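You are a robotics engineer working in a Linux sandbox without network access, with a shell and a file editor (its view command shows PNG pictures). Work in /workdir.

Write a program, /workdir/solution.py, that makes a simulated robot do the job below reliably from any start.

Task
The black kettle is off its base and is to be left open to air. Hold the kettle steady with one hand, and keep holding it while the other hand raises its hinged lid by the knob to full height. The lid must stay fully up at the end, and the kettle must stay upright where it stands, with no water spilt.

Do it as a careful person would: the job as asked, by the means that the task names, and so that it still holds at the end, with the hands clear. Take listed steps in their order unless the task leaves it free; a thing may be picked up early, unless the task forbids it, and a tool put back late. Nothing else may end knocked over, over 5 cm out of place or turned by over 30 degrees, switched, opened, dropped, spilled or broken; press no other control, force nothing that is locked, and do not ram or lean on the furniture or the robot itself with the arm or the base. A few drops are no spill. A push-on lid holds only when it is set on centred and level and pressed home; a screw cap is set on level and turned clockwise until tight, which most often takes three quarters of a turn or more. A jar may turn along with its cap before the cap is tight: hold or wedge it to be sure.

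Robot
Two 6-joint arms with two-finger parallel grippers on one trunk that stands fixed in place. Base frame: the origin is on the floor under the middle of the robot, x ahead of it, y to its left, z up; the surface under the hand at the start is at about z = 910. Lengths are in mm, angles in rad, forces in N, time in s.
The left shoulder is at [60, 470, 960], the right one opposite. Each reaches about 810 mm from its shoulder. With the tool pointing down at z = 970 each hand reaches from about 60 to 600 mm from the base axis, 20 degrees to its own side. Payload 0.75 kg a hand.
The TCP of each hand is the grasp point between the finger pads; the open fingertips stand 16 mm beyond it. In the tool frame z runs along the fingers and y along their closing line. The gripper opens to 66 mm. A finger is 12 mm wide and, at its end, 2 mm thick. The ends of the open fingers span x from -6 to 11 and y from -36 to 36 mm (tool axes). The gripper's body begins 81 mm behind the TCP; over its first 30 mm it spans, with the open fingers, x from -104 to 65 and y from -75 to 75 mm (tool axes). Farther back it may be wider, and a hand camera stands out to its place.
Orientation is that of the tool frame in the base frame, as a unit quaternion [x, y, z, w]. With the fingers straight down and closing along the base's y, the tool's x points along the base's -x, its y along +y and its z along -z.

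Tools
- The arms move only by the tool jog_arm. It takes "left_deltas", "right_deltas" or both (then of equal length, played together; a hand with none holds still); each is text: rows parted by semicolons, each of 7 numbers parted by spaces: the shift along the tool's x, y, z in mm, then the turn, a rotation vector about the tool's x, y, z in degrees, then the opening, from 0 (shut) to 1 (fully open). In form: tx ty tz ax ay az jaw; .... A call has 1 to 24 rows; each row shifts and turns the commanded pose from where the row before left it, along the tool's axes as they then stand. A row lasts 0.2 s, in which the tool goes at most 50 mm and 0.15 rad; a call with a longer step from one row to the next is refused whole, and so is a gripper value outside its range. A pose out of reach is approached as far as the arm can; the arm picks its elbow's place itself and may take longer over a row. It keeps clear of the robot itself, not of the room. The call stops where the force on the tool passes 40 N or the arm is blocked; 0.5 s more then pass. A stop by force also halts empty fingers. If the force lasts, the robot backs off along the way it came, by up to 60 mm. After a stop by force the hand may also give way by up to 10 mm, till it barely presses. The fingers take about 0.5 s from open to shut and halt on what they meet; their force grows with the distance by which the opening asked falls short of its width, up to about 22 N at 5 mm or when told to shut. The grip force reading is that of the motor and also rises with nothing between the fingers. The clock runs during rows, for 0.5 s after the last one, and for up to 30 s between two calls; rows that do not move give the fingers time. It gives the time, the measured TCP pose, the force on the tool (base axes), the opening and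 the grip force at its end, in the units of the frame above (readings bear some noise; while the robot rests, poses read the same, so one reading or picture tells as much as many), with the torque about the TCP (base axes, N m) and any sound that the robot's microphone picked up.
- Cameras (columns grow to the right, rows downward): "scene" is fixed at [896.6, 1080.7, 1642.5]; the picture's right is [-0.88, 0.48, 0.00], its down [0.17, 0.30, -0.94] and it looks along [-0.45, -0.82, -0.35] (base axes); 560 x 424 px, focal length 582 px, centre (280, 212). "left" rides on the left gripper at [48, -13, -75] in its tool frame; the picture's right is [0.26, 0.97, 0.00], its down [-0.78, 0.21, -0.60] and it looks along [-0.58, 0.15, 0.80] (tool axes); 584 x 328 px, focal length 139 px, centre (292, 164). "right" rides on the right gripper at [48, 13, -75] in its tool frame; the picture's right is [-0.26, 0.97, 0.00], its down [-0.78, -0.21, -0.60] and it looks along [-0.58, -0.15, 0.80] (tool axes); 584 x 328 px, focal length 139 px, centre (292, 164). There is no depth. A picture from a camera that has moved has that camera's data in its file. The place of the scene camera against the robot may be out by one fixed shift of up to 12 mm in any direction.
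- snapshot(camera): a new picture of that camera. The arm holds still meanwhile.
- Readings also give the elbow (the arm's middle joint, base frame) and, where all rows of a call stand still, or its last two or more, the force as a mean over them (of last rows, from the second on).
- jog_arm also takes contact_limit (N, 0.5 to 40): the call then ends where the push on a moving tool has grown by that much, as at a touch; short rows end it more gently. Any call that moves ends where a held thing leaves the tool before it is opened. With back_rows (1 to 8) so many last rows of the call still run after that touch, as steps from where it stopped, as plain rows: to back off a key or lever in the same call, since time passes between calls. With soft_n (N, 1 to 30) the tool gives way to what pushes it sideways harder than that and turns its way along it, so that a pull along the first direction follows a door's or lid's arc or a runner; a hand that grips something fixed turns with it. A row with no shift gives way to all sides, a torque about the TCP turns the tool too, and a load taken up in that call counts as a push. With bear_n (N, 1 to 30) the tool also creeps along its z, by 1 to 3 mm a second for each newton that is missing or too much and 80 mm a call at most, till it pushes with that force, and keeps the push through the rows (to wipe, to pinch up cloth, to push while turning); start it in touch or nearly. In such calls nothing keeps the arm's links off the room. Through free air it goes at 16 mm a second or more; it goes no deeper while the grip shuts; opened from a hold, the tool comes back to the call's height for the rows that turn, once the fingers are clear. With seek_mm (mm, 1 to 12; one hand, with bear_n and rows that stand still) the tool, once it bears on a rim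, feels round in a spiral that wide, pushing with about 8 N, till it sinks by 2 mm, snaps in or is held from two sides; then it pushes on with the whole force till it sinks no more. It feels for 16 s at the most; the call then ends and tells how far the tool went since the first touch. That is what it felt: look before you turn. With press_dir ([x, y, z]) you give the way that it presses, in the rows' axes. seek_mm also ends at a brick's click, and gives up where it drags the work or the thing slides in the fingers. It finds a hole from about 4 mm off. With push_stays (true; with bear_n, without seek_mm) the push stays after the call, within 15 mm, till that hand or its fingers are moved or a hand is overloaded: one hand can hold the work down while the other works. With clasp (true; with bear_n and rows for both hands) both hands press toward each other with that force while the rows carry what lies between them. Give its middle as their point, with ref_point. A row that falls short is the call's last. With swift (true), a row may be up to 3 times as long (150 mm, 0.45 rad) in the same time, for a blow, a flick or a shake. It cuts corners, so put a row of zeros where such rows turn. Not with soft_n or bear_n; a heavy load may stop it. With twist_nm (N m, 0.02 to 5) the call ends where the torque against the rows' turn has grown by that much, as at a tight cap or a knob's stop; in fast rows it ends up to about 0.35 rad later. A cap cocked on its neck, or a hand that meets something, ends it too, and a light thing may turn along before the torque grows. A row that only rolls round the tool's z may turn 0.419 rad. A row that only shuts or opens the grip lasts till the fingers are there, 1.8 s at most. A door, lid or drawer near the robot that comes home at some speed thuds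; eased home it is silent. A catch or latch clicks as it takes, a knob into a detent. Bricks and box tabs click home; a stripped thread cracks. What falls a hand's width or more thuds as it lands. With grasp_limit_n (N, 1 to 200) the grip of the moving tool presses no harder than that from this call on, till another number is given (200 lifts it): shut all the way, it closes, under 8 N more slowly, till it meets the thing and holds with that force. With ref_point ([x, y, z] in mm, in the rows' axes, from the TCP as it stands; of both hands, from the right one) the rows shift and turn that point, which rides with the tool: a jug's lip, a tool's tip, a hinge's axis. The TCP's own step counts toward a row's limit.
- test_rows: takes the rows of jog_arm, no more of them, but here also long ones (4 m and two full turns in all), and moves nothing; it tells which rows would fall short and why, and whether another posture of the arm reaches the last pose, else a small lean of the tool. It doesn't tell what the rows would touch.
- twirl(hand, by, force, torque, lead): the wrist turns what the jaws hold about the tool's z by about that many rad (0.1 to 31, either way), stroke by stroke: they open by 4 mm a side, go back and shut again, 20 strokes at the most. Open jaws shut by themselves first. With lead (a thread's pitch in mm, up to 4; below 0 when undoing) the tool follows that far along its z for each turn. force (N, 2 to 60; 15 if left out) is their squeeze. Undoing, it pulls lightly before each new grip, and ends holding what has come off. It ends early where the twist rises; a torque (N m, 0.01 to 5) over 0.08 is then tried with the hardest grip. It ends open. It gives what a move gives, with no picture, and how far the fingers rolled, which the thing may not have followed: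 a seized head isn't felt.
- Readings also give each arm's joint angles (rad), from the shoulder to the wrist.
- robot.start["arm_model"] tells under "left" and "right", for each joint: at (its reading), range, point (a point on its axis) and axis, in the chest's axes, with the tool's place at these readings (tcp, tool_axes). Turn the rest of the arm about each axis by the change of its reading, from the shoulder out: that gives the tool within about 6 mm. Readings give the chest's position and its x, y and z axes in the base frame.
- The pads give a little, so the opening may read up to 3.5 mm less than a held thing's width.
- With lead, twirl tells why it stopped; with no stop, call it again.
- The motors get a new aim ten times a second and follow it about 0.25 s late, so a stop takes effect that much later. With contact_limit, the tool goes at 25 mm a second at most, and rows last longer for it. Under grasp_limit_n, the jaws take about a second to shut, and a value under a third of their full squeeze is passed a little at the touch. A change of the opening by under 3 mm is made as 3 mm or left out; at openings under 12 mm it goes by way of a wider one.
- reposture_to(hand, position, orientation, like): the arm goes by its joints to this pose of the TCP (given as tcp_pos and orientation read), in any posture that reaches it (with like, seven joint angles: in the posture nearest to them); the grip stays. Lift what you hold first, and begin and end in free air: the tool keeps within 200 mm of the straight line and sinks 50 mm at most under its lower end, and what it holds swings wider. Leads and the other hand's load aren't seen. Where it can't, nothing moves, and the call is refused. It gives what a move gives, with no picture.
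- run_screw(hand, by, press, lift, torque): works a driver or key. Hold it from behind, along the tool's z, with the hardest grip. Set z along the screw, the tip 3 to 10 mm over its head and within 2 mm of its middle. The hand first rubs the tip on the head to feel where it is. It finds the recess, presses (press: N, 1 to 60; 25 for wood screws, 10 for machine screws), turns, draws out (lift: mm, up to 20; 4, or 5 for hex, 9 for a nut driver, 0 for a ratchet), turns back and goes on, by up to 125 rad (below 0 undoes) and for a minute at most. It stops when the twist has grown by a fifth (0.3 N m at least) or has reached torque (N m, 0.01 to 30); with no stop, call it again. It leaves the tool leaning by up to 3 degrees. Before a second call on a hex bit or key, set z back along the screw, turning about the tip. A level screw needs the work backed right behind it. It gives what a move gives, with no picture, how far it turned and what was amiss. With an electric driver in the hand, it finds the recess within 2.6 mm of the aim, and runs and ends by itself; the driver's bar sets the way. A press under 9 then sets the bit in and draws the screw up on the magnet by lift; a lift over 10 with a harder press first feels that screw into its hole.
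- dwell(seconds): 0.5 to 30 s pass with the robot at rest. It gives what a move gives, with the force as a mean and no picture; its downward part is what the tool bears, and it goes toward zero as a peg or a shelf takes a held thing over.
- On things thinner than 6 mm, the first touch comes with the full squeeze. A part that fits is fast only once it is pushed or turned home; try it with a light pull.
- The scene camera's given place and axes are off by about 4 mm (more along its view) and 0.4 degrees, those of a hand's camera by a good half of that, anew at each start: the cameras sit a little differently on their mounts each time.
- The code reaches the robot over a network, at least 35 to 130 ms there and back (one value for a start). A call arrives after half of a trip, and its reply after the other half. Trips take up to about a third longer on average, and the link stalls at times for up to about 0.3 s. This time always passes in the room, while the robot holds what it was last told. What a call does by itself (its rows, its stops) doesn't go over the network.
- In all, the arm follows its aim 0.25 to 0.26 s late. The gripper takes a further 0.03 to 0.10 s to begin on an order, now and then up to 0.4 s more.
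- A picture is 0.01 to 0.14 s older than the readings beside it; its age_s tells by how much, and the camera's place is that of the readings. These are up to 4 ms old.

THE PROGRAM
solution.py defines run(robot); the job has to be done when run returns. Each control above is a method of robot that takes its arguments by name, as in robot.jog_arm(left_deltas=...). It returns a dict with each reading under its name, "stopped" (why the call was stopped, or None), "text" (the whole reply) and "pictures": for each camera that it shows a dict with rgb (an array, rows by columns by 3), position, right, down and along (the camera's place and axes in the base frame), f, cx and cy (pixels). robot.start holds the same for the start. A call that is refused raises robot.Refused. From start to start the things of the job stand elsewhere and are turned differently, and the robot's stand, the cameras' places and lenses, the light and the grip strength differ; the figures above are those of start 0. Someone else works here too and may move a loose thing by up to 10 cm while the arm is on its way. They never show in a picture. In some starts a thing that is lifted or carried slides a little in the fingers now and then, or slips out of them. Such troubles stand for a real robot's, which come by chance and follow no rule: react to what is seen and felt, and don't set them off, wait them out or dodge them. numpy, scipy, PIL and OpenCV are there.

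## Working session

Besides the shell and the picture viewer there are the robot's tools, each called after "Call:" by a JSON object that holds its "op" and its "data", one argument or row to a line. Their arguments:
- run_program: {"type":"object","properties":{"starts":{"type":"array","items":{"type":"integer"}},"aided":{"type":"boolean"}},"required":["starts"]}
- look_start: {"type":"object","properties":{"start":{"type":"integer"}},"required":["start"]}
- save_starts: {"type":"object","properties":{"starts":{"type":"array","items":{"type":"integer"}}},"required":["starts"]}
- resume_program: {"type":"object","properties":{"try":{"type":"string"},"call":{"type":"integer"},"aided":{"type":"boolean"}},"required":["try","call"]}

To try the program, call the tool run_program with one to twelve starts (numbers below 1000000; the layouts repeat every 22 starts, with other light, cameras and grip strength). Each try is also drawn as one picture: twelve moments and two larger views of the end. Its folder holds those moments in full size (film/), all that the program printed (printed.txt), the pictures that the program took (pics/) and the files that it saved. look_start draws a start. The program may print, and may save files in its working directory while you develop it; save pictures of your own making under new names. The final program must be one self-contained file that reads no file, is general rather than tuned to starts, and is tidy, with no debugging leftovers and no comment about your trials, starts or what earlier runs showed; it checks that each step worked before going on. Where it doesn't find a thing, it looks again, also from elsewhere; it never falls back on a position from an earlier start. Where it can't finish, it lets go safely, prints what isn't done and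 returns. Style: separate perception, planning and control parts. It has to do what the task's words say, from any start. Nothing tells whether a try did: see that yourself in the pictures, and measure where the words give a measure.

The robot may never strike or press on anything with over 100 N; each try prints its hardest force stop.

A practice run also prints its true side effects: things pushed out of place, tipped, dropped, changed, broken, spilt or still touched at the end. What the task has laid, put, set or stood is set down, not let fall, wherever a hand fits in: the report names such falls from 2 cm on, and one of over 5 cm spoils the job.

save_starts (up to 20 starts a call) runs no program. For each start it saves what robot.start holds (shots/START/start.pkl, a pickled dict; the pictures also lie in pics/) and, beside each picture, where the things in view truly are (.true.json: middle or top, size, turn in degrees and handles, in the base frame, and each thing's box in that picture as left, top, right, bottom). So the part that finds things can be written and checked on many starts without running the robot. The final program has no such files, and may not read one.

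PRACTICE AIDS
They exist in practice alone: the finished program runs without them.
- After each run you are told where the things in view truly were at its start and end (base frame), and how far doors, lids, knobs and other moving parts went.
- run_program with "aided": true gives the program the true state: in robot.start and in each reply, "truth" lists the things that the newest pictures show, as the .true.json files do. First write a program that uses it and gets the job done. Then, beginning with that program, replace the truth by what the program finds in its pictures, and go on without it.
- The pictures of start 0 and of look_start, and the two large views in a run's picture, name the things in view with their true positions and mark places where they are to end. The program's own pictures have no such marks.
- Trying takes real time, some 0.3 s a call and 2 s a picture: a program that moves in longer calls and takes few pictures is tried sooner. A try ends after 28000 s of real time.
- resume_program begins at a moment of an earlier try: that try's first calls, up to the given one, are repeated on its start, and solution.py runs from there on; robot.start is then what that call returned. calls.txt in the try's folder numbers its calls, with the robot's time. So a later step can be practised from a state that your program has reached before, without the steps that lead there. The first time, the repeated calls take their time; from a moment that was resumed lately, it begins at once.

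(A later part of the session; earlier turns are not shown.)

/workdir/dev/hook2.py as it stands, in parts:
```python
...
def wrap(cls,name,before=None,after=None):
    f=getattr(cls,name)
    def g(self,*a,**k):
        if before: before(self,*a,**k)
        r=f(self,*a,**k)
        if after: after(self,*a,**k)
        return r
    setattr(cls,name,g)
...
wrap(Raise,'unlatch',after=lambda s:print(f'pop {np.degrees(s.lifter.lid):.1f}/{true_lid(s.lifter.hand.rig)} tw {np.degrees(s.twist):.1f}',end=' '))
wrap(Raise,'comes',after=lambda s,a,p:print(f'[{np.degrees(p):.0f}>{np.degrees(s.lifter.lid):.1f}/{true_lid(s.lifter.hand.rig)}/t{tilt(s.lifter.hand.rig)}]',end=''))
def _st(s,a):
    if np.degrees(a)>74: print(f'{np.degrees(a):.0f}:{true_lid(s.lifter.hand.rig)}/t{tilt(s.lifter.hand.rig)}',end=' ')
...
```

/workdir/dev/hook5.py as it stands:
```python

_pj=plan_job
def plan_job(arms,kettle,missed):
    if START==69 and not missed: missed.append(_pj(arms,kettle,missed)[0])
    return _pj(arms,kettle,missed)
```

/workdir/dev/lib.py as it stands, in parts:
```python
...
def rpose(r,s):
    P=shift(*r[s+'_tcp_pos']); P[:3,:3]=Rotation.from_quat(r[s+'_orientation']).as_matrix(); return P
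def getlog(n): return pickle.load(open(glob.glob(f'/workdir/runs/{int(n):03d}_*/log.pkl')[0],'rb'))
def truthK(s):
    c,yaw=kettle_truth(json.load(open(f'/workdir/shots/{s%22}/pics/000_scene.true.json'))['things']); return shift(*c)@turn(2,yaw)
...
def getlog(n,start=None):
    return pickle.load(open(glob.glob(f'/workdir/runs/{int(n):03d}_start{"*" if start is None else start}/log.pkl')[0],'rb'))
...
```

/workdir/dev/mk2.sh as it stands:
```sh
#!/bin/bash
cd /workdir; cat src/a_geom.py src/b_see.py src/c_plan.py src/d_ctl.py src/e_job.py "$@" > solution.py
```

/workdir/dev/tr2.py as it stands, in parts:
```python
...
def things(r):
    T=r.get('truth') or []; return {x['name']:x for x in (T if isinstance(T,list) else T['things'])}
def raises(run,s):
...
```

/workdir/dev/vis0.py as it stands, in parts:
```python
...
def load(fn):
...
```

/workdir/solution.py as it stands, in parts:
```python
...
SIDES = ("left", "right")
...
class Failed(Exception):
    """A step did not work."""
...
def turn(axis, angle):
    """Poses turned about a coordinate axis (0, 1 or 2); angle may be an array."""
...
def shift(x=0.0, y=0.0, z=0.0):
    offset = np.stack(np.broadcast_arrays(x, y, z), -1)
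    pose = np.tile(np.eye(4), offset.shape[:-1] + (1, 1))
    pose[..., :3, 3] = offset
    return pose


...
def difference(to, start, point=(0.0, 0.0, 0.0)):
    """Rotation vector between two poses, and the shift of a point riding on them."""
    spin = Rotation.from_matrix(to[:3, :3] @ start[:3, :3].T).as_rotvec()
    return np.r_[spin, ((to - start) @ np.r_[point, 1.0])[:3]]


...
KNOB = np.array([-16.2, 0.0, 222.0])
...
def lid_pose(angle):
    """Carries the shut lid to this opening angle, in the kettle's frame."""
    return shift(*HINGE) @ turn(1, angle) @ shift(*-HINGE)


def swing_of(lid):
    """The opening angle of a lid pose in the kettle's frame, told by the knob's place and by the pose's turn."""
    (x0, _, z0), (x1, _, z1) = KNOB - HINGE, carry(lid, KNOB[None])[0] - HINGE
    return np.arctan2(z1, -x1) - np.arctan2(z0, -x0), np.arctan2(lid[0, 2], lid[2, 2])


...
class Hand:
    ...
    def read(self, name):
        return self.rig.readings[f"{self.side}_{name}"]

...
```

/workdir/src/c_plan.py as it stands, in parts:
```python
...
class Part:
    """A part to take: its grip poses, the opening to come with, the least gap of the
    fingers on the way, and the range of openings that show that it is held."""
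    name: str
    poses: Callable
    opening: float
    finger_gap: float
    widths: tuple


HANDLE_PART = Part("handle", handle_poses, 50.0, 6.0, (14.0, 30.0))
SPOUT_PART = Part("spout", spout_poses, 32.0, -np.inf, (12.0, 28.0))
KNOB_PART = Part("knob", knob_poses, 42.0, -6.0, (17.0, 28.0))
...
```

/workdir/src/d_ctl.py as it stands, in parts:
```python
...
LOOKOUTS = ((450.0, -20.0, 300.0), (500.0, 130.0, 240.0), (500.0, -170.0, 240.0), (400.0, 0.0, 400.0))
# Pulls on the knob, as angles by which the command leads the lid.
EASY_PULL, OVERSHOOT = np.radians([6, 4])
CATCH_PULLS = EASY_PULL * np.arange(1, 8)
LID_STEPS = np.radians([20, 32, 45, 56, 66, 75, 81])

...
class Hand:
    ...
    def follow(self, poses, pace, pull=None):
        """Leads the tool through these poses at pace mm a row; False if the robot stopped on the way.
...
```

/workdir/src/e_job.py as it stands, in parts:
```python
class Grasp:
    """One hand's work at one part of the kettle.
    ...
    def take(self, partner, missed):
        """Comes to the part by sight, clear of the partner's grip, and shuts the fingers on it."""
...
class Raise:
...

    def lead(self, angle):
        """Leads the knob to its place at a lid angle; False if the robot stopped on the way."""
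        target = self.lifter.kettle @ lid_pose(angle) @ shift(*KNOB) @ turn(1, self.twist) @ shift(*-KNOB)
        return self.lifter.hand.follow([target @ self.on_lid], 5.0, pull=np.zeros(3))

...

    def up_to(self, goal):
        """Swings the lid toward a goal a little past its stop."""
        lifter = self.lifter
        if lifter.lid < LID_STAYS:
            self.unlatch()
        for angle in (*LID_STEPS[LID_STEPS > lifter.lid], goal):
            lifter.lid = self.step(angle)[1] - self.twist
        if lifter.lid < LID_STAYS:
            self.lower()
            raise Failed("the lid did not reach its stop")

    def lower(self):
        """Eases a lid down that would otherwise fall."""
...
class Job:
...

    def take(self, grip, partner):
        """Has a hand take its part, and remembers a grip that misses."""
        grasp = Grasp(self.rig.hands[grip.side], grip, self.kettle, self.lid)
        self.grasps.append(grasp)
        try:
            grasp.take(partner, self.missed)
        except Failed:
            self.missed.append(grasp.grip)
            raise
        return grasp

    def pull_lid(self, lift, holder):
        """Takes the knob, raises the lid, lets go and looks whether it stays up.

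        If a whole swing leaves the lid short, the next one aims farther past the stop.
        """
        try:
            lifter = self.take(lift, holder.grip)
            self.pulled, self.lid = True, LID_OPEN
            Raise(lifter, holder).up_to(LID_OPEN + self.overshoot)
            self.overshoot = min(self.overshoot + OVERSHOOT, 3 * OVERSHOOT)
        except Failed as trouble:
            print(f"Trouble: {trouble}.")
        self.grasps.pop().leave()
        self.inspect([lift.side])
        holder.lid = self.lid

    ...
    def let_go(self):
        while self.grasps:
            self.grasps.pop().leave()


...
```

```bash
cd /workdir; cp dev/final_v1.py solution.py; cat > dev/tr3.py <<'E'
import sys; args=sys.argv[1:]; sys.argv=sys.argv[:1]
exec(open('/workdir/dev/tr2.py').read())
for a in args:
    run,s,nr,nmax=map(int,a.split(':')); K=truthK(s); R=K[:3,:3]
    side,cur=list(raises(run,s))[nr]
    other=SIDES[side=='left']; r0=cur[1][1]; P0=rpose(r0,side); H0=rpose(r0,other); T0=things(r0); print(s,side)
    for i,r in cur[1:nmax]:
        T=things(r); d=difference(rpose(r,side),P0); h=difference(rpose(r,other),H0)
        f=lambda x:R.T@np.array(r[x+'_wrist_force'])
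        mv=lambda n:R.T@(np.array(T[n]['middle'])-T0[n]['middle']) if n in T and n in T0 else None
        print(i,f"lid {T['kettle lid']['now']:4.1f} t{T['kettle']['tilt']}",'d',R.T@d[3:],np.degrees(R.T@d[:3]),'F',f(side),'| h',R.T@h[3:],np.degrees(R.T@h[:3]),'F',f(other),f"w{r[other+'_gripper_width']}",'| k',mv('kettle'),mv('kettle lid'))
E
python dev/tr3.py 26:69:0:14 26:69:3:7 26:70:0:6 | sed 's/  */ /g'
```

```text
69 leftTraceback (most recent call last):
  File "/workdir/dev/tr3.py", line 11, in <module>
    print(i,f"lid {T['kettle lid']['now']:4.1f} t{T['kettle']['tilt']}",'d',R.T@d[3:],np.degrees(R.T@d[:3]),'F',f(side),'| h',R.T@h[3:],np.degrees(R.T@h[:3]),'F',f(other),f"w{r[other+'_gripper_width']}",'| k',mv('kettle'),mv('kettle lid'))
                                                                                                                                                                                                                 ~~^^^^^^^^^^
  File "/workdir/dev/tr3.py", line 10, in <lambda>
    mv=lambda n:R.T@(np.array(T[n]['middle'])-T0[n]['middle']) if n in T and n in T0 else None
                              ~~~~^^^^^^^^^^
KeyError: 'middle'
```

```bash
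cd /workdir; python - <<'E'
exec(open('/workdir/dev/lib.py').read())
log=getlog(26,69); T=log[40][2]['truth']; T=T if isinstance(T,list) else T['things']
for x in T:
    if 'kettle' in x['name']: print(x)
E
grep -n "def kettle_truth" -A12 dev/kin.py
```

```text
{'name': 'kettle', 'centre': [371.0, -49.0, 1010.0], 'size': [219.0, 156.0, 196.0], 'yaw': -154.0, 'tilt': 2, 'foot_top_z': [906.0, 1113.0], 'handles': [[287.0, -91.0, 1022.0]]}
{'name': 'kettle lid', 'centre': [394.0, -41.0, 1112.0], 'handles': [[408.0, -34.0, 1136.0]], 'moves': 'turns', 'axis': [0.44, -0.9, -0.02], 'pivot': [342.0, -66.0, 1109.0], 'now': 0.1, 'shut_open': [0.0, 82.0]}
{'name': 'kettle switch', 'centre': [309.0, 30.0, 935.0], 'handles': [[305.0, 32.0, 939.0]], 'moves': 'turns', 'axis': [-0.56, -0.83, -0.04], 'pivot': [341.0, 8.0, 935.0], 'now': 0.0, 'shut_open': [0.0, 14.0]}
44:def kettle_truth(things):
45-    l=[x for x in things if x['name']=='kettle lid'][0]; k=[x for x in things if x['name']=='kettle'][0]
46-    d=np.array(k['handles'][0][:2])-l['handles'][0][:2] if abs(l['now'])<2 else np.array([l['axis'][1],-l['axis'][0]])
47-    yaw=np.arctan2(d[1],d[0]); u=np.array([np.cos(yaw),np.sin(yaw)])
48-    c=(np.array(k['centre'][:2])-28*u+np.array(l['pivot'][:2])-58*u)/2
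49-    return np.array([c[0],c[1],k['foot_top_z'][0]]),yaw
```

```bash
cd /workdir; sed -i "s/\['middle'\]/['centre']/g" dev/tr3.py; python dev/tr3.py 26:69:0:14 26:69:3:7 26:70:0:6 | sed 's/  */ /g'
```

```text
69 left
31 lid -0.0 t0 d [0. 0. 0.] [0. 0. 0.] F [-7.5 10.9 6.2] | h [0. 0. 0.] [0. 0. 0.] F [ 1.1 1.8 -1.6] w20.6 | k [0. 0. 0.] [0. 0. 0.]
32 lid 0.1 t0 d [ 0.7 0.9 -0.1] [-1.4 5.4 0.9] F [-4.6 3.4 -8. ] | h [ 0.2 -0.2 -0.1] [-0. -0.1 0.2] F [ 0. 0.3 -0.2] w20.6 | k [-0.5 1.3 0. ] [0. 0. 0.]
33 lid 0.1 t0 d [1.3 1. 0.4] [-2. 8.6 0.9] F [ -2.4 -0.1 -13.9] | h [ 0.4 -0.5 -0.3] [-0. -0. 0.2] F [ 0.7 -0.1 -1.4] w20.6 | k [0.4 0.9 0. ] [0.4 0.9 0. ]
34 lid 0.1 t1 d [3. 1.7 1.1] [-2.6 11.9 0.9] F [ -2.7 -0.3 -16.1] | h [ 1.1 -0.9 -0.6] [0.2 0.1 0.4] F [ 1.3 -0.2 -0.5] w20.4 | k [0.4 0.9 0. ] [1.8 1.4 1. ]
35 lid 0.1 t1 d [5.3 1.9 2.6] [-3.1 14.8 1.2] F [ -7.3 2.5 -16.4] | h [ 1.6 -1.4 -1.2] [0.5 0.3 0.6] F [ 2.3 0.6 -0.7] w20.4 | k [1.8 1.4 1. ] [4. 1.4 2. ]
36 lid 0.0 t1 d [3.4 0.9 2.5] [-1.6 20.1 0.8] F [-7.3 18.8 -0.8] | h [ 0.9 -1.3 -0.7] [0.1 0. 0.2] F [-0.5 -1.8 -0.8] w20.2 | k [0.4 0.9 0. ] [2.2 0. 1. ]
37 lid 0.1 t4 d [11.3 0.5 9.4] [-2.7 20.4 0.2] F [ -0.2 -8.7 -24.3] | h [ 2.6 -3.1 -0.3] [0.3 0.5 0.9] F [ 0.6 -2.7 -0.1] w20.2 | k [ 1.8 -3.1 5. ] [ 8.5 -0.8 7. ]
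38 lid 0.1 t2 d [6.7 1.3 4.6] [-1.9 25.7 0.5] F [-9.8 22.3 1.5] | h [ 2.2 -2.2 -0.9] [-0.2 -0.3 0.5] F [ 0.3 -1.2 0.3] w19.9 | k [ 2.7 -1.3 1. ] [4.5 0.1 2. ]
39 lid 0.1 t6 d [15.6 -0.1 12.8] [-2.8 24. -0. ] F [ -1.7 -5.8 -23.4] | h [ 3.3 -3.8 -0.9] [0.3 0.5 1.2] F [ 1.6 -2.7 -0.9] w19.9 | k [ 2.8 -5.8 7. ] [12.1 -2.5 9. ]
40 lid 0.1 t2 d [8.8 1.4 5.8] [-2.5 29.5 0.6] F [-10.7 23.4 1.7] | h [ 2. -1.7 -1.4] [-0.1 -0.4 0.4] F [ 0.3 0.5 -0.1] w19.9 | k [ 2.3 -2.2 2. ] [ 6.3 -0.8 3. ]
41 lid 0.1 t8 d [21.3 1.1 16.4] [-2.8 26.8 -0. ] F [ -2.2 -7.3 -23.5] | h [ 3.8 -3.6 -1.6] [0.4 0.5 1.1] F [ 2.2 -2.2 -0.4] w19.9 | k [ 3.2 -7.1 10. ] [15.7 -2. 12. ]
42 lid 0.1 t4 d [12.2 1.4 7.9] [-3. 32.2 0.3] F [-8.7 17. -3.7] | h [ 2.3 -1.2 -2. ] [ 0. -0.3 0.4] F [ 1.2 0.3 -0.6] w19.7 | k [ 1.8 -3.1 3. ] [ 8.1 -1.7 4. ]
43 lid 0.0 t3 d [11.4 0.6 7.1] [-3.6 32.7 0.3] F [ 2.7 -15.6 -13.4] | h [ 2.2 -1.4 -1.7] [-0. -0.3 0.3] F [ 1.8 -0.5 -1.3] w19.7 | k [ 1.8 -3.1 2. ] [ 6.7 -2.1 3. ]
69 left
160 lid 0.0 t0 d [0. 0. 0.] [0. 0. 0.] F [ 1.8 1.5 -1.7] | h [0. 0. 0.] [0. 0. 0.] F [ 2.4 2.9 -0.3] w19.4 | k [0. 0. 0.] [0. 0. 0.]
161 lid 0.1 t0 d [-0.4 0.8 -0.7] [-0.9 3.9 0.8] F [ -3.4 -16.8 -6.9] | h [-0. 0.2 -0.4] [-0.1 -0.1 0.1] F [1.7 2.8 0.2] w19.4 | k [0. 0. 0.] [0. 0. 0.]
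162 lid 0.2 t2 d [ 3.5 -0.3 3.3] [-1.8 6.7 0.8] F [ -3. -8.5 -15.6] | h [ 0.4 -0.2 -0.7] [0.5 0.6 0.6] F [ 1.7 -0.8 -1. ] w19.4 | k [ 0.5 -1.3 2. ] [ 3.1 -0.4 3. ]
163 lid 5.5 t1 d [ 3. -0.5 7.3] [-2.3 12.2 0.2] F [-1.2 7. -0.9] | h [ 0.2 -0.4 -0.5] [ 0.1 -0. 0.2] F [ 0.7 -2.5 -1.8] w19.4 | k [ 0.5 -1.3 1. ] [ 1.8 -0.9 6. ]
164 lid 13.0 t1 d [ 7.1 0.6 17.4] [-2.9 12.6 0.1] F [ -2.2 -4.9 -12.6] | h [ 0.1 -0.5 -0.4] [-0.1 -0.1 0.1] F [ 0.8 -1.6 -1.4] w19.4 | k [ 0.5 -1.3 0. ] [ 2.7 -1.3 13. ]
165 lid 18.5 t0 d [10.1 1.6 23.2] [-2.7 18.3 0.3] F [-3.7 2.7 6.1] | h [-0.1 -0.2 -0.4] [-0.2 -0.2 0.1] F [ 0.4 -1. -0.7] w19.4 | k [0. 0. 0.] [ 4. -0.8 19. ]
70 right
33 lid -0.0 t0 d [0. 0. 0.] [0. 0. 0.] F [ 1.3 6.2 -2.8] | h [0. 0. 0.] [0. 0. 0.] F [ 0.6 -0.6 0. ] w22.0 | k [0. 0. 0.] [0. 0. 0.]
34 lid 0.1 t0 d [ 0.1 0.3 -0.1] [ 0.4 4.6 -0.3] F [ -4. -13.5 -3.9] | h [-0. 0.2 0. ] [-0.1 0. 0. ] F [ 1.7 -0.9 -1.1] w22.0 | k [0. 0. 0.] [0. 0. 0.]
35 lid 0.2 t2 d [3.9 0.6 3.1] [ 0.4 7.2 -0.4] F [ -2. 4.5 -13.2] | h [ 0.5 1. -0.4] [-0.5 0.2 -0.3] F [ 0.7 0.1 -0.4] w22.0 | k [0.3 1.4 2. ] [3.1 0.8 3. ]
36 lid 7.7 t0 d [3.8 0.4 9. ] [-0.2 12.9 -0.3] F [ 0.6 -26.9 4.3] | h [0.1 0.8 0.1] [ 0. -0.2 0.1] F [ 0.9 0.7 -0.3] w22.0 | k [0.8 0.5 0. ] [0.8 0.5 7. ]
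37 lid 19.7 t0 d [12.1 1.4 22.7] [-1. 25.3 -0.2] F [ 1.2 -27.2 2.5] | h [0.1 0.9 0.2] [0. 0. 0.] F [ 0.3 0.9 -0.4] w22.0 | k [0.3 1.4 0. ] [ 3.9 1.3 19. ]
```

```bash
cd /workdir; python - <<'E'
def sub(fn,a,b):
    s=open(fn).read(); assert s.count(a)==1,(fn,a,s.count(a)); open(fn,'w').write(s.replace(a,b))
s=open('src/e_job.py').read()
i,j=s.index('    def lead(self, angle):'),s.index('    def up_to(self, goal):')
s=s[:i]+'''    def lead(self, angle, effort=0):
        """Leads the knob to its place at a lid angle; False if the robot stopped on the way.

        An effort adds a pull that leans away from the holding hand, so that the kettle does not tip about it.
        """
        pull = shift(*effort * EFFORT_STEP * np.array([self.holder.part.lean, 0.0, 1.0]))
        twist = shift(*KNOB) @ turn(1, self.twist) @ shift(*-KNOB)
        target = self.lifter.kettle @ pull @ lid_pose(angle) @ twist @ self.on_lid
        return self.lifter.hand.follow([target], 5.0, pull=np.zeros(3))

    def step(self, angle, effort=0):
        """One checked step; returns the lid's angle as told by the hand's travel and by its turn."""
        lifter = self.lifter
        moved = self.lead(angle, effort)
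        if not lifter.holds:
            raise Failed("the knob slipped out of the fingers")
        if not (moved and self.holder.holds):
            self.lower()
            raise Failed("the kettle is no longer held" if moved else "the lid does not give")
        return swing_of(np.linalg.inv(lifter.kettle) @ lifter.hand.pose @ np.linalg.inv(self.on_lid))

    def comes(self, start, effort=0):
        """Whether the lid rises at a pull; this low on the arc, the hand's travel tells its angle and the twist."""
        self.lifter.lid, turned = self.step(start + FIRST_RISE, effort)
        self.twist = turned - self.lifter.lid
        return self.lifter.lid > start + FIRST_RISE / 2

    def unlatch(self):
        """Pulls a little harder each time, till the lid comes and then goes on at an easy pull.

        The arms and the kettle give a little too, so one rise alone does not show that the catch has let go.
        """
        start = self.lifter.lid
        for effort in range(EFFORTS):
            self.twist = effort * EFFORT_TWIST
            if self.comes(start, effort) and self.comes(self.lifter.lid):
                return
        raise Failed("the lid's catch does not give")

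'''+s[j:]
open('src/e_job.py','w').write(s)
sub('src/d_ctl.py','''# Pulls on the knob, as angles by which the command leads the lid.
EASY_PULL, OVERSHOOT = np.radians([6, 4])
CATCH_PULLS = EASY_PULL * np.arange(1, 8)
''','''# Against the catch, each effort sends the command so much farther up and turns it so much more.
EFFORTS, EFFORT_STEP, EFFORT_TWIST = 7, 7.0, np.radians(2)
FIRST_RISE, OVERSHOOT = np.radians([6, 4])
''')
sub('src/c_plan.py','''    """A part to take: its grip poses, the opening to come with, the least gap of the
    fingers on the way, and the range of openings that show that it is held."""
''','''    """A part to take: its grip poses, the opening to come with, the least gap of the fingers on the way,
    the range of openings that show that it is held, and how a hard pull on the lid then leans along x."""
''')
sub('src/c_plan.py','''    widths: tuple

''','''    widths: tuple
    lean: float = 0.0

''')
sub('src/c_plan.py','(14.0, 30.0))','(14.0, 30.0), -0.7)')
sub('src/c_plan.py','(12.0, 28.0))','(12.0, 28.0), 0.4)')
sub('dev/hook2.py',"after=lambda s,a,p:print(f'[{np.degrees(p):.0f}>","after=lambda s,a,p='e':print(f'[{p}>")
sub('dev/hook2.py',"def _st(s,a):","def _st(s,a,*e):")
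E
cat > dev/hook6.py <<'E'

import json
_cfg=json.load(open('/workdir/dev/variants.json')); _v=_cfg.pop(0); json.dump(_cfg,open('/workdir/dev/variants.json','w'))
print('variant',_v)
object.__setattr__(HANDLE_PART,'lean',_v['lean']); EFFORT_TWIST=np.radians(_v['twist'])
class Replay:
    def __init__(s,robot): s._r=robot; s.old=pickle.load(open(f"/workdir/runs/{_v['try']}/log.pkl",'rb'))[:_v['call']+1]; s.start=s.old.pop(0)[2]; s.Refused=robot.Refused
    def __getattr__(s,n):
        def f(**k):
            if s.old: m,_,r=s.old.pop(0); assert m==n; return r
            return getattr(s._r,n)(**k)
        return f
class Enough(Exception): pass
def _stop(s,*a): raise Enough
wrap(Job,'pull_lid',after=_stop)
_run=run
def run(robot):
    try: _run(Replay(robot))
    except Enough: pass
E
cat > dev/variants.json <<'E'
[{"try":"026_start69","call":31,"lean":-0.7,"twist":2},{"try":"026_start69","call":31,"lean":-0.7,"twist":0},{"try":"026_start69","call":31,"lean":-1.2,"twist":2}]
E
sed -n '28,33p' runs/026_start69/calls.txt; dev/mk2.sh dev/hook2.py dev/hook5.py dev/hook6.py; python -c "import ast;ast.parse(open('solution.py').read())"
```

```text
28 49.4 s jog_arm
29 49.4 s snapshot
30 50.8 s jog_arm
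31 51.6 s jog_arm
32 53.4 s jog_arm
33 54.7 s jog_arm
```

Call:
{"op": "resume_program", "data": {
  "try": "026_start69",
  "call": 31,
  "aided": true
}}

```text
start 69: the program ran to its end; ended at 99 s after 22 calls; force stops 0; side effects: kettle is still touched; picture: runs/027_start69/film.png
truly, at the start (base frame, mm): kettle middle [375.0, -49.0, 1008.0], turned -155.0 degrees; kettle lid middle [400.0, -38.0, 1109.0], turned to -0.0 degrees (shut 0.0, open 82.0); sugar canister lid middle [550.0, -510.0, 1065.0], turned -90.0 degrees; sugar canister middle [550.0, -510.0, 990.0], turned -90.0 degrees; green dish middle [413.0, -250.0, 933.0], turned -90.0 degrees; plastic packer middle [610.0, -650.0, 912.0], turned -80.0 degrees
truly, at the end (base frame, mm): kettle middle [374.0, -52.0, 1008.0], turned -156.0 degrees; kettle lid middle [355.0, -61.0, 1166.0], turned to 81.9 degrees (shut 0.0, open 82.0); kettle switch middle [313.0, 26.0, 932.0], turned to 0.0 degrees (shut 0.0, open 14.0); green dish middle [413.0, -250.0, 933.0], turned -90.0 degrees
truly, parts that move: kettle lid turns from 0 (shut) to 82 (open) degrees: -0 at the start, -0 to 82 on the way, 81.9 at the end; kettle switch turns from 0 (shut) to 14 (open) degrees: -0 at the start, -0 to -0 on the way, 0 at the end
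variant {'try': '026_start69', 'call': 31, 'lean': -0.7, 'twist': 2}
survey 2,-2,0 | 0.81/8/2 0.84/3/0 0.79/1/0 0.65/1/0 r handle b=60 p=22 dn w=20.9 [ 0.4 -0.8  2.2]
0.80/2/2 0.70/1/0 0.71/1/0 0.64/2/0 l knob b=-115 p=20 up w=22.3 [ 2.2  0.7 -0.2]
[0>0.0/0.1/t0][1>1.3/0.2/t0][2>9.3/9.9/t0][e>14.9/14.7/t1]pop 14.9/14.7 tw 1.6 75:74.0/t1 81:80.0/t1 86:82.0/t1 raised 85 w=20.6,20.4 lid 82/81.9
```

Call:
{"op": "resume_program", "data": {
  "try": "026_start69",
  "call": 31,
  "aided": true
}}

```text
start 69: the program ran to its end; ended at 85 s after 16 calls; force stops 1, the hardest at 40 N; side effects: kettle is still touched; picture: runs/028_start69/film.png
truly, at the start (base frame, mm): kettle middle [375.0, -49.0, 1008.0], turned -155.0 degrees; kettle lid middle [400.0, -38.0, 1109.0], turned to -0.0 degrees (shut 0.0, open 82.0); sugar canister lid middle [550.0, -510.0, 1065.0], turned -90.0 degrees; sugar canister middle [550.0, -510.0, 990.0], turned -90.0 degrees; green dish middle [413.0, -250.0, 933.0], turned -90.0 degrees; plastic packer middle [610.0, -650.0, 912.0], turned -80.0 degrees
truly, at the end (base frame, mm): kettle middle [376.0, -52.0, 1008.0], turned -155.0 degrees; kettle lid middle [402.0, -41.0, 1109.0], turned to -0.0 degrees (shut 0.0, open 82.0); kettle switch middle [314.0, 26.0, 932.0], turned to 0.0 degrees (shut 0.0, open 14.0); green dish middle [413.0, -250.0, 933.0], turned -90.0 degrees
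truly, parts that move: kettle lid turns from 0 (shut) to 82 (open) degrees: -0 at the start, -0 to 0.2 on the way, -0 at the end; kettle switch turns from 0 (shut) to 14 (open) degrees: 0 at the start, 0 to 0 on the way, 0 at the end
variant {'try': '026_start69', 'call': 31, 'lean': -0.7, 'twist': 0}
survey 2,-2,0 | 0.81/8/2 0.84/3/0 0.79/1/0 0.65/1/0 r handle b=60 p=22 dn w=20.9 [ 0.4 -0.8  2.2]
0.80/2/2 0.70/1/0 0.71/1/0 0.64/2/0 l knob b=-115 p=20 up w=22.3 [ 2.2  0.7 -0.2]
[0>0.1/0.1/t0][1>2.5/0.1/t1][2>0.3/0.1/t0][3>4.4/0.2/t2][e>1.0/0.1/t1]   STOPPED jog_arm stopped in row 8 (left hand): the force on the tool passed its limit at 40 N (the readings are from after the stop); the commanded pose is now the measured one
Trouble: the lid does not give.
lid 3/-0.0
```

Call:
{"op": "resume_program", "data": {
  "try": "026_start69",
  "call": 31,
  "aided": true
}}

```text
start 69: the program ran to its end; ended at 103 s after 22 calls; force stops 0; side effects: kettle is still touched; picture: runs/029_start69/film.png
truly, at the start (base frame, mm): kettle middle [375.0, -49.0, 1008.0], turned -155.0 degrees; kettle lid middle [400.0, -38.0, 1109.0], turned to -0.0 degrees (shut 0.0, open 82.0); sugar canister lid middle [550.0, -510.0, 1065.0], turned -90.0 degrees; sugar canister middle [550.0, -510.0, 990.0], turned -90.0 degrees; green dish middle [413.0, -250.0, 933.0], turned -90.0 degrees; plastic packer middle [610.0, -650.0, 912.0], turned -80.0 degrees
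truly, at the end (base frame, mm): kettle middle [375.0, -52.0, 1008.0], turned -156.0 degrees; kettle lid middle [355.0, -62.0, 1166.0], turned to 81.8 degrees (shut 0.0, open 82.0); kettle switch middle [313.0, 26.0, 932.0], turned to 0.0 degrees (shut 0.0, open 14.0); green dish middle [413.0, -250.0, 933.0], turned -90.0 degrees
truly, parts that move: kettle lid turns from 0 (shut) to 82 (open) degrees: -0 at the start, -0 to 82 on the way, 81.8 at the end; kettle switch turns from 0 (shut) to 14 (open) degrees: 0 at the start, 0 to 0 on the way, 0 at the end
variant {'try': '026_start69', 'call': 31, 'lean': -1.2, 'twist': 2}
survey 2,-2,0 | 0.81/8/2 0.84/3/0 0.79/1/0 0.65/1/0 r handle b=60 p=22 dn w=20.9 [ 0.4 -0.8  2.2]
0.80/2/2 0.70/1/0 0.71/1/0 0.64/2/0 l knob b=-115 p=20 up w=22.3 [ 2.2  0.7 -0.2]
[0>0.0/0.1/t0][1>2.0/0.2/t1][2>6.2/6.6/t0][e>11.1/10.5/t1]pop 11.1/10.5 tw 5.6 75:73.4/t1 81:79.5/t1 86:82.0/t1 raised 85 w=20.6,20.4 lid 82/81.8
```

```bash
cd /workdir; python - <<'E'
def sub(fn,a,b):
    s=open(fn).read(); assert s.count(a)==1,(fn,a,s.count(a)); open(fn,'w').write(s.replace(a,b))
sub('src/e_job.py','''            self.twist = effort * EFFORT_TWIST
            if self.comes(start, effort) and self.comes(self.lifter.lid):
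                return
''','''            if self.comes(start, effort) and self.comes(self.lifter.lid):
                return
            turned = self.lifter.lid + self.twist
            self.twist = turned + EFFORT_TURN - (start + FIRST_RISE)
''')
sub('src/d_ctl.py','''# Against the catch, each effort sends the command so much farther up and turns it so much more.
EFFORTS, EFFORT_STEP, EFFORT_TWIST = 7, 7.0, np.radians(2)
''','''# Against the catch, each effort sends the command so much farther up and turns the hand so much more.
EFFORTS, EFFORT_STEP, EFFORT_TURN = 7, 6.5, np.radians(3)
''')
sub('src/c_plan.py','(14.0, 30.0), -0.7)','(14.0, 30.0), -0.65)')
s=open('src/e_job.py').read()
i,j=s.index('    def take(self, grip, partner):'),s.index('    def pull_lid(self')
s=s[:i]+'''    def take(self, grip, partner):
        grasp = Grasp(self.rig.hands[grip.side], grip, self.kettle, self.lid)
        self.grasps.append(grasp)
        grasp.take(partner, self.missed)
        return grasp

    def note(self, trouble):
        """Tells what did not work, and remembers the grip that was being tried."""
        print(f"Trouble: {trouble}.")
        self.missed += [grasp.grip for grasp in self.grasps[-1:]]

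'''+s[j:]
open('src/e_job.py','w').write(s)
sub('src/e_job.py','''        except Failed as trouble:
            print(f"Trouble: {trouble}.")
''','''        except Failed as trouble:
            self.note(trouble)
''')
sub('src/e_job.py','''            print(f"Trouble: {trouble}.")
            job.let_go()
''','''            job.note(trouble)
            job.let_go()
''')
E
dev/mk2.sh dev/hook2.py dev/hook5.py; python -c "import ast;ast.parse(open('solution.py').read())"
```

```text
(no output)
```

Call:
{"op": "run_program", "data": {
  "starts": [69,70,43,53,52,49],
  "aided": true
}}

```text
start 69: the program ran to its end; ended at 111 s after 63 calls; force stops 0; side effects: none; picture: runs/030_start69/film.png
truly, at the start (base frame, mm): kettle middle [375.0, -49.0, 1008.0], turned -155.0 degrees; kettle lid middle [400.0, -38.0, 1109.0], turned to -0.0 degrees (shut 0.0, open 82.0); sugar canister lid middle [550.0, -510.0, 1065.0], turned -90.0 degrees; sugar canister middle [550.0, -510.0, 990.0], turned -90.0 degrees; green dish middle [413.0, -250.0, 933.0], turned -90.0 degrees; plastic packer middle [610.0, -650.0, 912.0], turned -80.0 degrees
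truly, at the end (base frame, mm): kettle middle [373.0, -49.0, 1008.0], turned -155.0 degrees; kettle lid middle [354.0, -59.0, 1166.0], turned to 81.8 degrees (shut 0.0, open 82.0); kettle switch middle [310.0, 28.0, 932.0], turned to 0.0 degrees (shut 0.0, open 14.0); green dish middle [413.0, -250.0, 933.0], turned -90.0 degrees; sugar canister lid middle [550.0, -510.0, 1065.0], turned -90.0 degrees
truly, parts that move: kettle lid turns from 0 (shut) to 82 (open) degrees: -0 at the start, -0 to 82 on the way, 81.8 at the end; kettle switch turns from 0 (shut) to 14 (open) degrees: -0 at the start, -0 to -0 on the way, 0 at the end
survey 2,-2,0 | 0.79/8/2 0.87/3/0 0.77/1/0 0.69/1/0 r handle b=60 p=22 dn w=20.6 [-0.6 -0.6  3.5]
0.82/1/1 0.66/1/0 0.71/0/0 0.65/2/0 l knob b=-115 p=20 up w=21.4 [0.2 1.8 1.5]
[0>0.3/0.1/t0][1>0.9/0.2/t0][2>8.7/8.6/t0][e>14.8/14.1/t0]pop 14.8/14.1 tw 3.1 75:74.9/t1 81:81.4/t1 86:82.0/t1 raised 85 w=20.4,20.2 lid 82/81.8 lid 82/81.8 Done: the kettle stands upright with its lid fully up, and the hands are clear.

start 70: the program ran to its end; ended at 117 s after 65 calls; force stops 0; side effects: none; picture: runs/030_start70/film.png
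truly, at the start (base frame, mm): kettle middle [452.0, 74.0, 1008.0], turned 147.0 degrees; kettle lid middle [475.0, 58.0, 1109.0], turned to -0.0 degrees (shut 0.0, open 82.0); sugar canister lid middle [600.0, -460.0, 1065.0], turned -90.0 degrees; sugar canister middle [600.0, -460.0, 990.0], turned -90.0 degrees; green dish middle [500.0, -154.0, 933.0], turned -90.0 degrees
truly, at the end (base frame, mm): kettle middle [450.0, 74.0, 1008.0], turned 147.0 degrees; kettle lid middle [431.0, 85.0, 1166.0], turned to 81.9 degrees (shut 0.0, open 82.0); green dish middle [500.0, -154.0, 933.0], turned -90.0 degrees; kettle switch middle [482.0, 168.0, 932.0], turned to 0.0 degrees (shut 0.0, open 14.0); sugar canister lid middle [600.0, -460.0, 1065.0], turned -90.0 degrees
truly, parts that move: kettle lid turns from 0 (shut) to 82 (open) degrees: -0 at the start, -0 to 82 on the way, 81.9 at the end; kettle switch turns from 0 (shut) to 14 (open) degrees: -0 at the start, -0 to -0 on the way, 0 at the end
survey 1,-4,0 | 0.85/8/2 0.75/1/0 0.66/3/1 0.57/0/0 l handle b=-50 p=22 dn w=22.0 [-1.3 -0.  -0. ]
0.73/8/2 0.65/1/0 0.61/0/0 0.81/2/0 r knob b=70 p=26 up w=19.8 [-0.1 -1.8  1.5]
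[0>0.6/0.2/t0][1>2.3/0.2/t1][2>8.3/8.3/t0][e>14.0/13.9/t0]pop 14.0/13.9 tw 1.6 75:72.8/t1 81:78.9/t1 86:82.0/t1 raised 86 w=19.8,22.0 lid 82/81.9 lid 82/81.9 Done: the kettle stands upright with its lid fully up, and the hands are clear.

start 43: the program ran to its end; ended at 114 s after 61 calls; force stops 0; side effects: none; picture: runs/030_start43/film.png
truly, at the start (base frame, mm): kettle middle [471.0, 79.0, 1008.0], turned 54.0 degrees; kettle lid middle [455.0, 57.0, 1109.0], turned to -0.0 degrees (shut 0.0, open 82.0); sugar canister lid middle [600.0, -460.0, 1065.0], turned -90.0 degrees; sugar canister middle [600.0, -460.0, 990.0], turned -90.0 degrees; green dish middle [416.0, -200.0, 933.0], turned -90.0 degrees
truly, at the end (base frame, mm): kettle middle [467.0, 80.0, 1008.0], turned 59.0 degrees; kettle lid middle [478.0, 99.0, 1166.0], turned to 81.9 degrees (shut 0.0, open 82.0); green dish middle [416.0, -200.0, 933.0], turned -90.0 degrees; sugar canister lid middle [600.0, -460.0, 1065.0], turned -90.0 degrees
truly, parts that move: kettle lid turns from 0 (shut) to 82 (open) degrees: -0 at the start, -0 to 82 on the way, 81.9 at the end; kettle switch turns from 0 (shut) to 14 (open) degrees: -0 at the start, -0 to -0 on the way, 0 at the end
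survey 10,4,1 | 0.72/9/2 0.65/2/0 0.59/1/0 0.44/1/0 r spout b=-180 p=48 dn w=17.0 [-0.4  2.2 -0.8]
0.90/3/1 0.80/4/0 0.73/1/0 0.77/1/0 l knob b=60 p=26 up w=20.7 [ 0.6 -0.4  0.1]
[0>5.8/6.8/t0][e>12.0/13.6/t0]pop 12.0/13.6 tw 1.0 75:78.3/t2 81:82.0/t1 86:82.0/t1 raised 84 w=20.4,16.6 lid 82/81.9 lid 82/81.9 Done: the kettle stands upright with its lid fully up, and the hands are clear.

start 53: the program ran to its end; ended at 117 s after 64 calls; force stops 0; side effects: none; picture: runs/030_start53/film.png
truly, at the start (base frame, mm): kettle middle [535.0, 99.0, 1008.0], turned 30.0 degrees; kettle lid middle [511.0, 85.0, 1109.0], turned to -0.0 degrees (shut 0.0, open 82.0); sugar canister lid middle [600.0, -460.0, 1065.0], turned -90.0 degrees; sugar canister middle [600.0, -460.0, 990.0], turned -90.0 degrees; green dish middle [500.0, -265.0, 933.0], turned -90.0 degrees
truly, at the end (base frame, mm): kettle middle [536.0, 92.0, 1008.0], turned 26.0 degrees; kettle lid middle [556.0, 102.0, 1166.0], turned to 82.0 degrees (shut 0.0, open 82.0); green dish middle [500.0, -265.0, 933.0], turned -90.0 degrees; kettle switch middle [600.0, 16.0, 932.0], turned to 0.0 degrees (shut 0.0, open 14.0); sugar canister lid middle [600.0, -460.0, 1065.0], turned -90.0 degrees
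truly, parts that move: kettle lid turns from 0 (shut) to 82 (open) degrees: -0 at the start, -0 to 82 on the way, 82 at the end; kettle switch turns from 0 (shut) to 14 (open) degrees: -0 at the start, -0 to -0 on the way, 0 at the end
survey 5,0,0 | 0.81/7/0 0.74/2/0 0.66/1/0 0.53/1/0 r spout b=-167 p=39 dn w=19.2 [ 1.6 -2.  -1.2]
0.80/10/6 0.82/3/1 0.68/1/0 0.74/2/0 l knob b=65 p=20 up w=21.2 [ 1.4 -2.2 -4. ]
[0>0.1/0.1/t1][1>0.1/0.1/t1][2>9.3/9.4/t1][e>13.5/13.7/t1]pop 13.5/13.7 tw 3.9 75:75.4/t1 81:81.7/t1 86:82.0/t0 raised 84 w=20.4,19.6 lid 82/81.8 lid 82/82.0 Done: the kettle stands upright with its lid fully up, and the hands are clear.

start 52: the program ran to its end; ended at 121 s after 67 calls; force stops 0; side effects: none; picture: runs/030_start52/film.png
truly, at the start (base frame, mm): kettle middle [455.0, 42.0, 1008.0], turned 153.0 degrees; kettle lid middle [480.0, 29.0, 1109.0], turned to -0.0 degrees (shut 0.0, open 82.0); sugar canister lid middle [550.0, -510.0, 1065.0], turned -90.0 degrees; sugar canister middle [550.0, -510.0, 990.0], turned -90.0 degrees; green dish middle [450.0, -200.0, 933.0], turned -90.0 degrees; plastic packer middle [610.0, -650.0, 912.0], turned -80.0 degrees
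truly, at the end (base frame, mm): kettle middle [454.0, 42.0, 1008.0], turned 153.0 degrees; kettle lid middle [434.0, 52.0, 1166.0], turned to 81.9 degrees (shut 0.0, open 82.0); green dish middle [450.0, -200.0, 933.0], turned -90.0 degrees; kettle switch middle [476.0, 139.0, 932.0], turned to 0.0 degrees (shut 0.0, open 14.0); sugar canister lid middle [550.0, -510.0, 1065.0], turned -90.0 degrees
truly, parts that move: kettle lid turns from 0 (shut) to 82 (open) degrees: -0 at the start, -0 to 82 on the way, 81.9 at the end; kettle switch turns from 0 (shut) to 14 (open) degrees: -0 at the start, -0 to -0 on the way, 0 at the end
survey 9,-7,-3 | 0.81/13/4 0.67/8/1 0.64/2/0 0.61/3/0 l handle b=-60 p=22 dn w=22.9 [-1.8  1.3  0.4]
0.78/21/1 0.64/2/0 0.61/2/1 0.79/1/0 r knob b=65 p=26 up w=20.6 [-0.8 -1.2  1.3]
[0>4.6/4.8/t0][e>10.8/11.0/t0]pop 10.8/11.0 tw 1.0 75:74.1/t2 81:80.2/t2 86:82.0/t2 raised 85 w=20.3,22.8 lid 82/81.9 lid 82/81.9 Done: the kettle stands upright with its lid fully up, and the hands are clear.

start 49: the program ran to its end; ended at 125 s after 65 calls; force stops 0; side effects: none; picture: runs/030_start49/film.png
truly, at the start (base frame, mm): kettle middle [428.0, 48.0, 1008.0], turned 1.0 degrees; kettle lid middle [400.0, 48.0, 1109.0], turned to -0.0 degrees (shut 0.0, open 82.0); sugar canister lid middle [600.0, -510.0, 1065.0], turned -90.0 degrees; sugar canister middle [600.0, -510.0, 990.0], turned -90.0 degrees; green dish middle [500.0, -213.0, 933.0], turned -90.0 degrees
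truly, at the end (base frame, mm): kettle middle [428.0, 48.0, 1008.0], turned 0.0 degrees; kettle lid middle [450.0, 49.0, 1166.0], turned to 81.9 degrees (shut 0.0, open 82.0); green dish middle [500.0, -213.0, 933.0], turned -90.0 degrees; kettle switch middle [453.0, -48.0, 932.0], turned to 0.0 degrees (shut 0.0, open 14.0)
truly, parts that move: kettle lid turns from 0 (shut) to 82 (open) degrees: -0 at the start, -0 to 81.9 on the way, 81.9 at the end; kettle switch turns from 0 (shut) to 14 (open) degrees: -0 at the start, -0 to -0 on the way, 0 at the end
survey -5,6,-1 | 0.78/9/0 0.81/2/0 0.74/2/0 0.62/1/0 r handle b=-100 p=10 dn w=21.8 [-2.1  1.6 -0.8]
0.78/5/8 0.61/3/0 0.60/1/0 0.38/1/0 l knob b=65 p=20 up w=20.1 [ 1.9 -0.4  1. ]
[0>3.5/4.0/t0][e>9.0/9.3/t0]pop 9.0/9.3 tw 2.7 75:70.5/t1 81:76.1/t1 86:81.0/t1 raised 86 w=19.7,21.1 lid 82/81.9 lid 82/81.9 Done: the kettle stands upright with its lid fully up, and the hands are clear.
```

```bash
cd /workdir; dev/mk2.sh; python -c "import solution; print('ok')"; rm -rf __pycache__; cp solution.py dev/final_v2.py; md5sum solution.py; awk 'length>120{print FNR": "length}' solution.py; grep -c -i "truth\|pickle" solution.py
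```

```text
ok
191d6ece9b523c1e79c9d0969db0d3d2  solution.py
0
```

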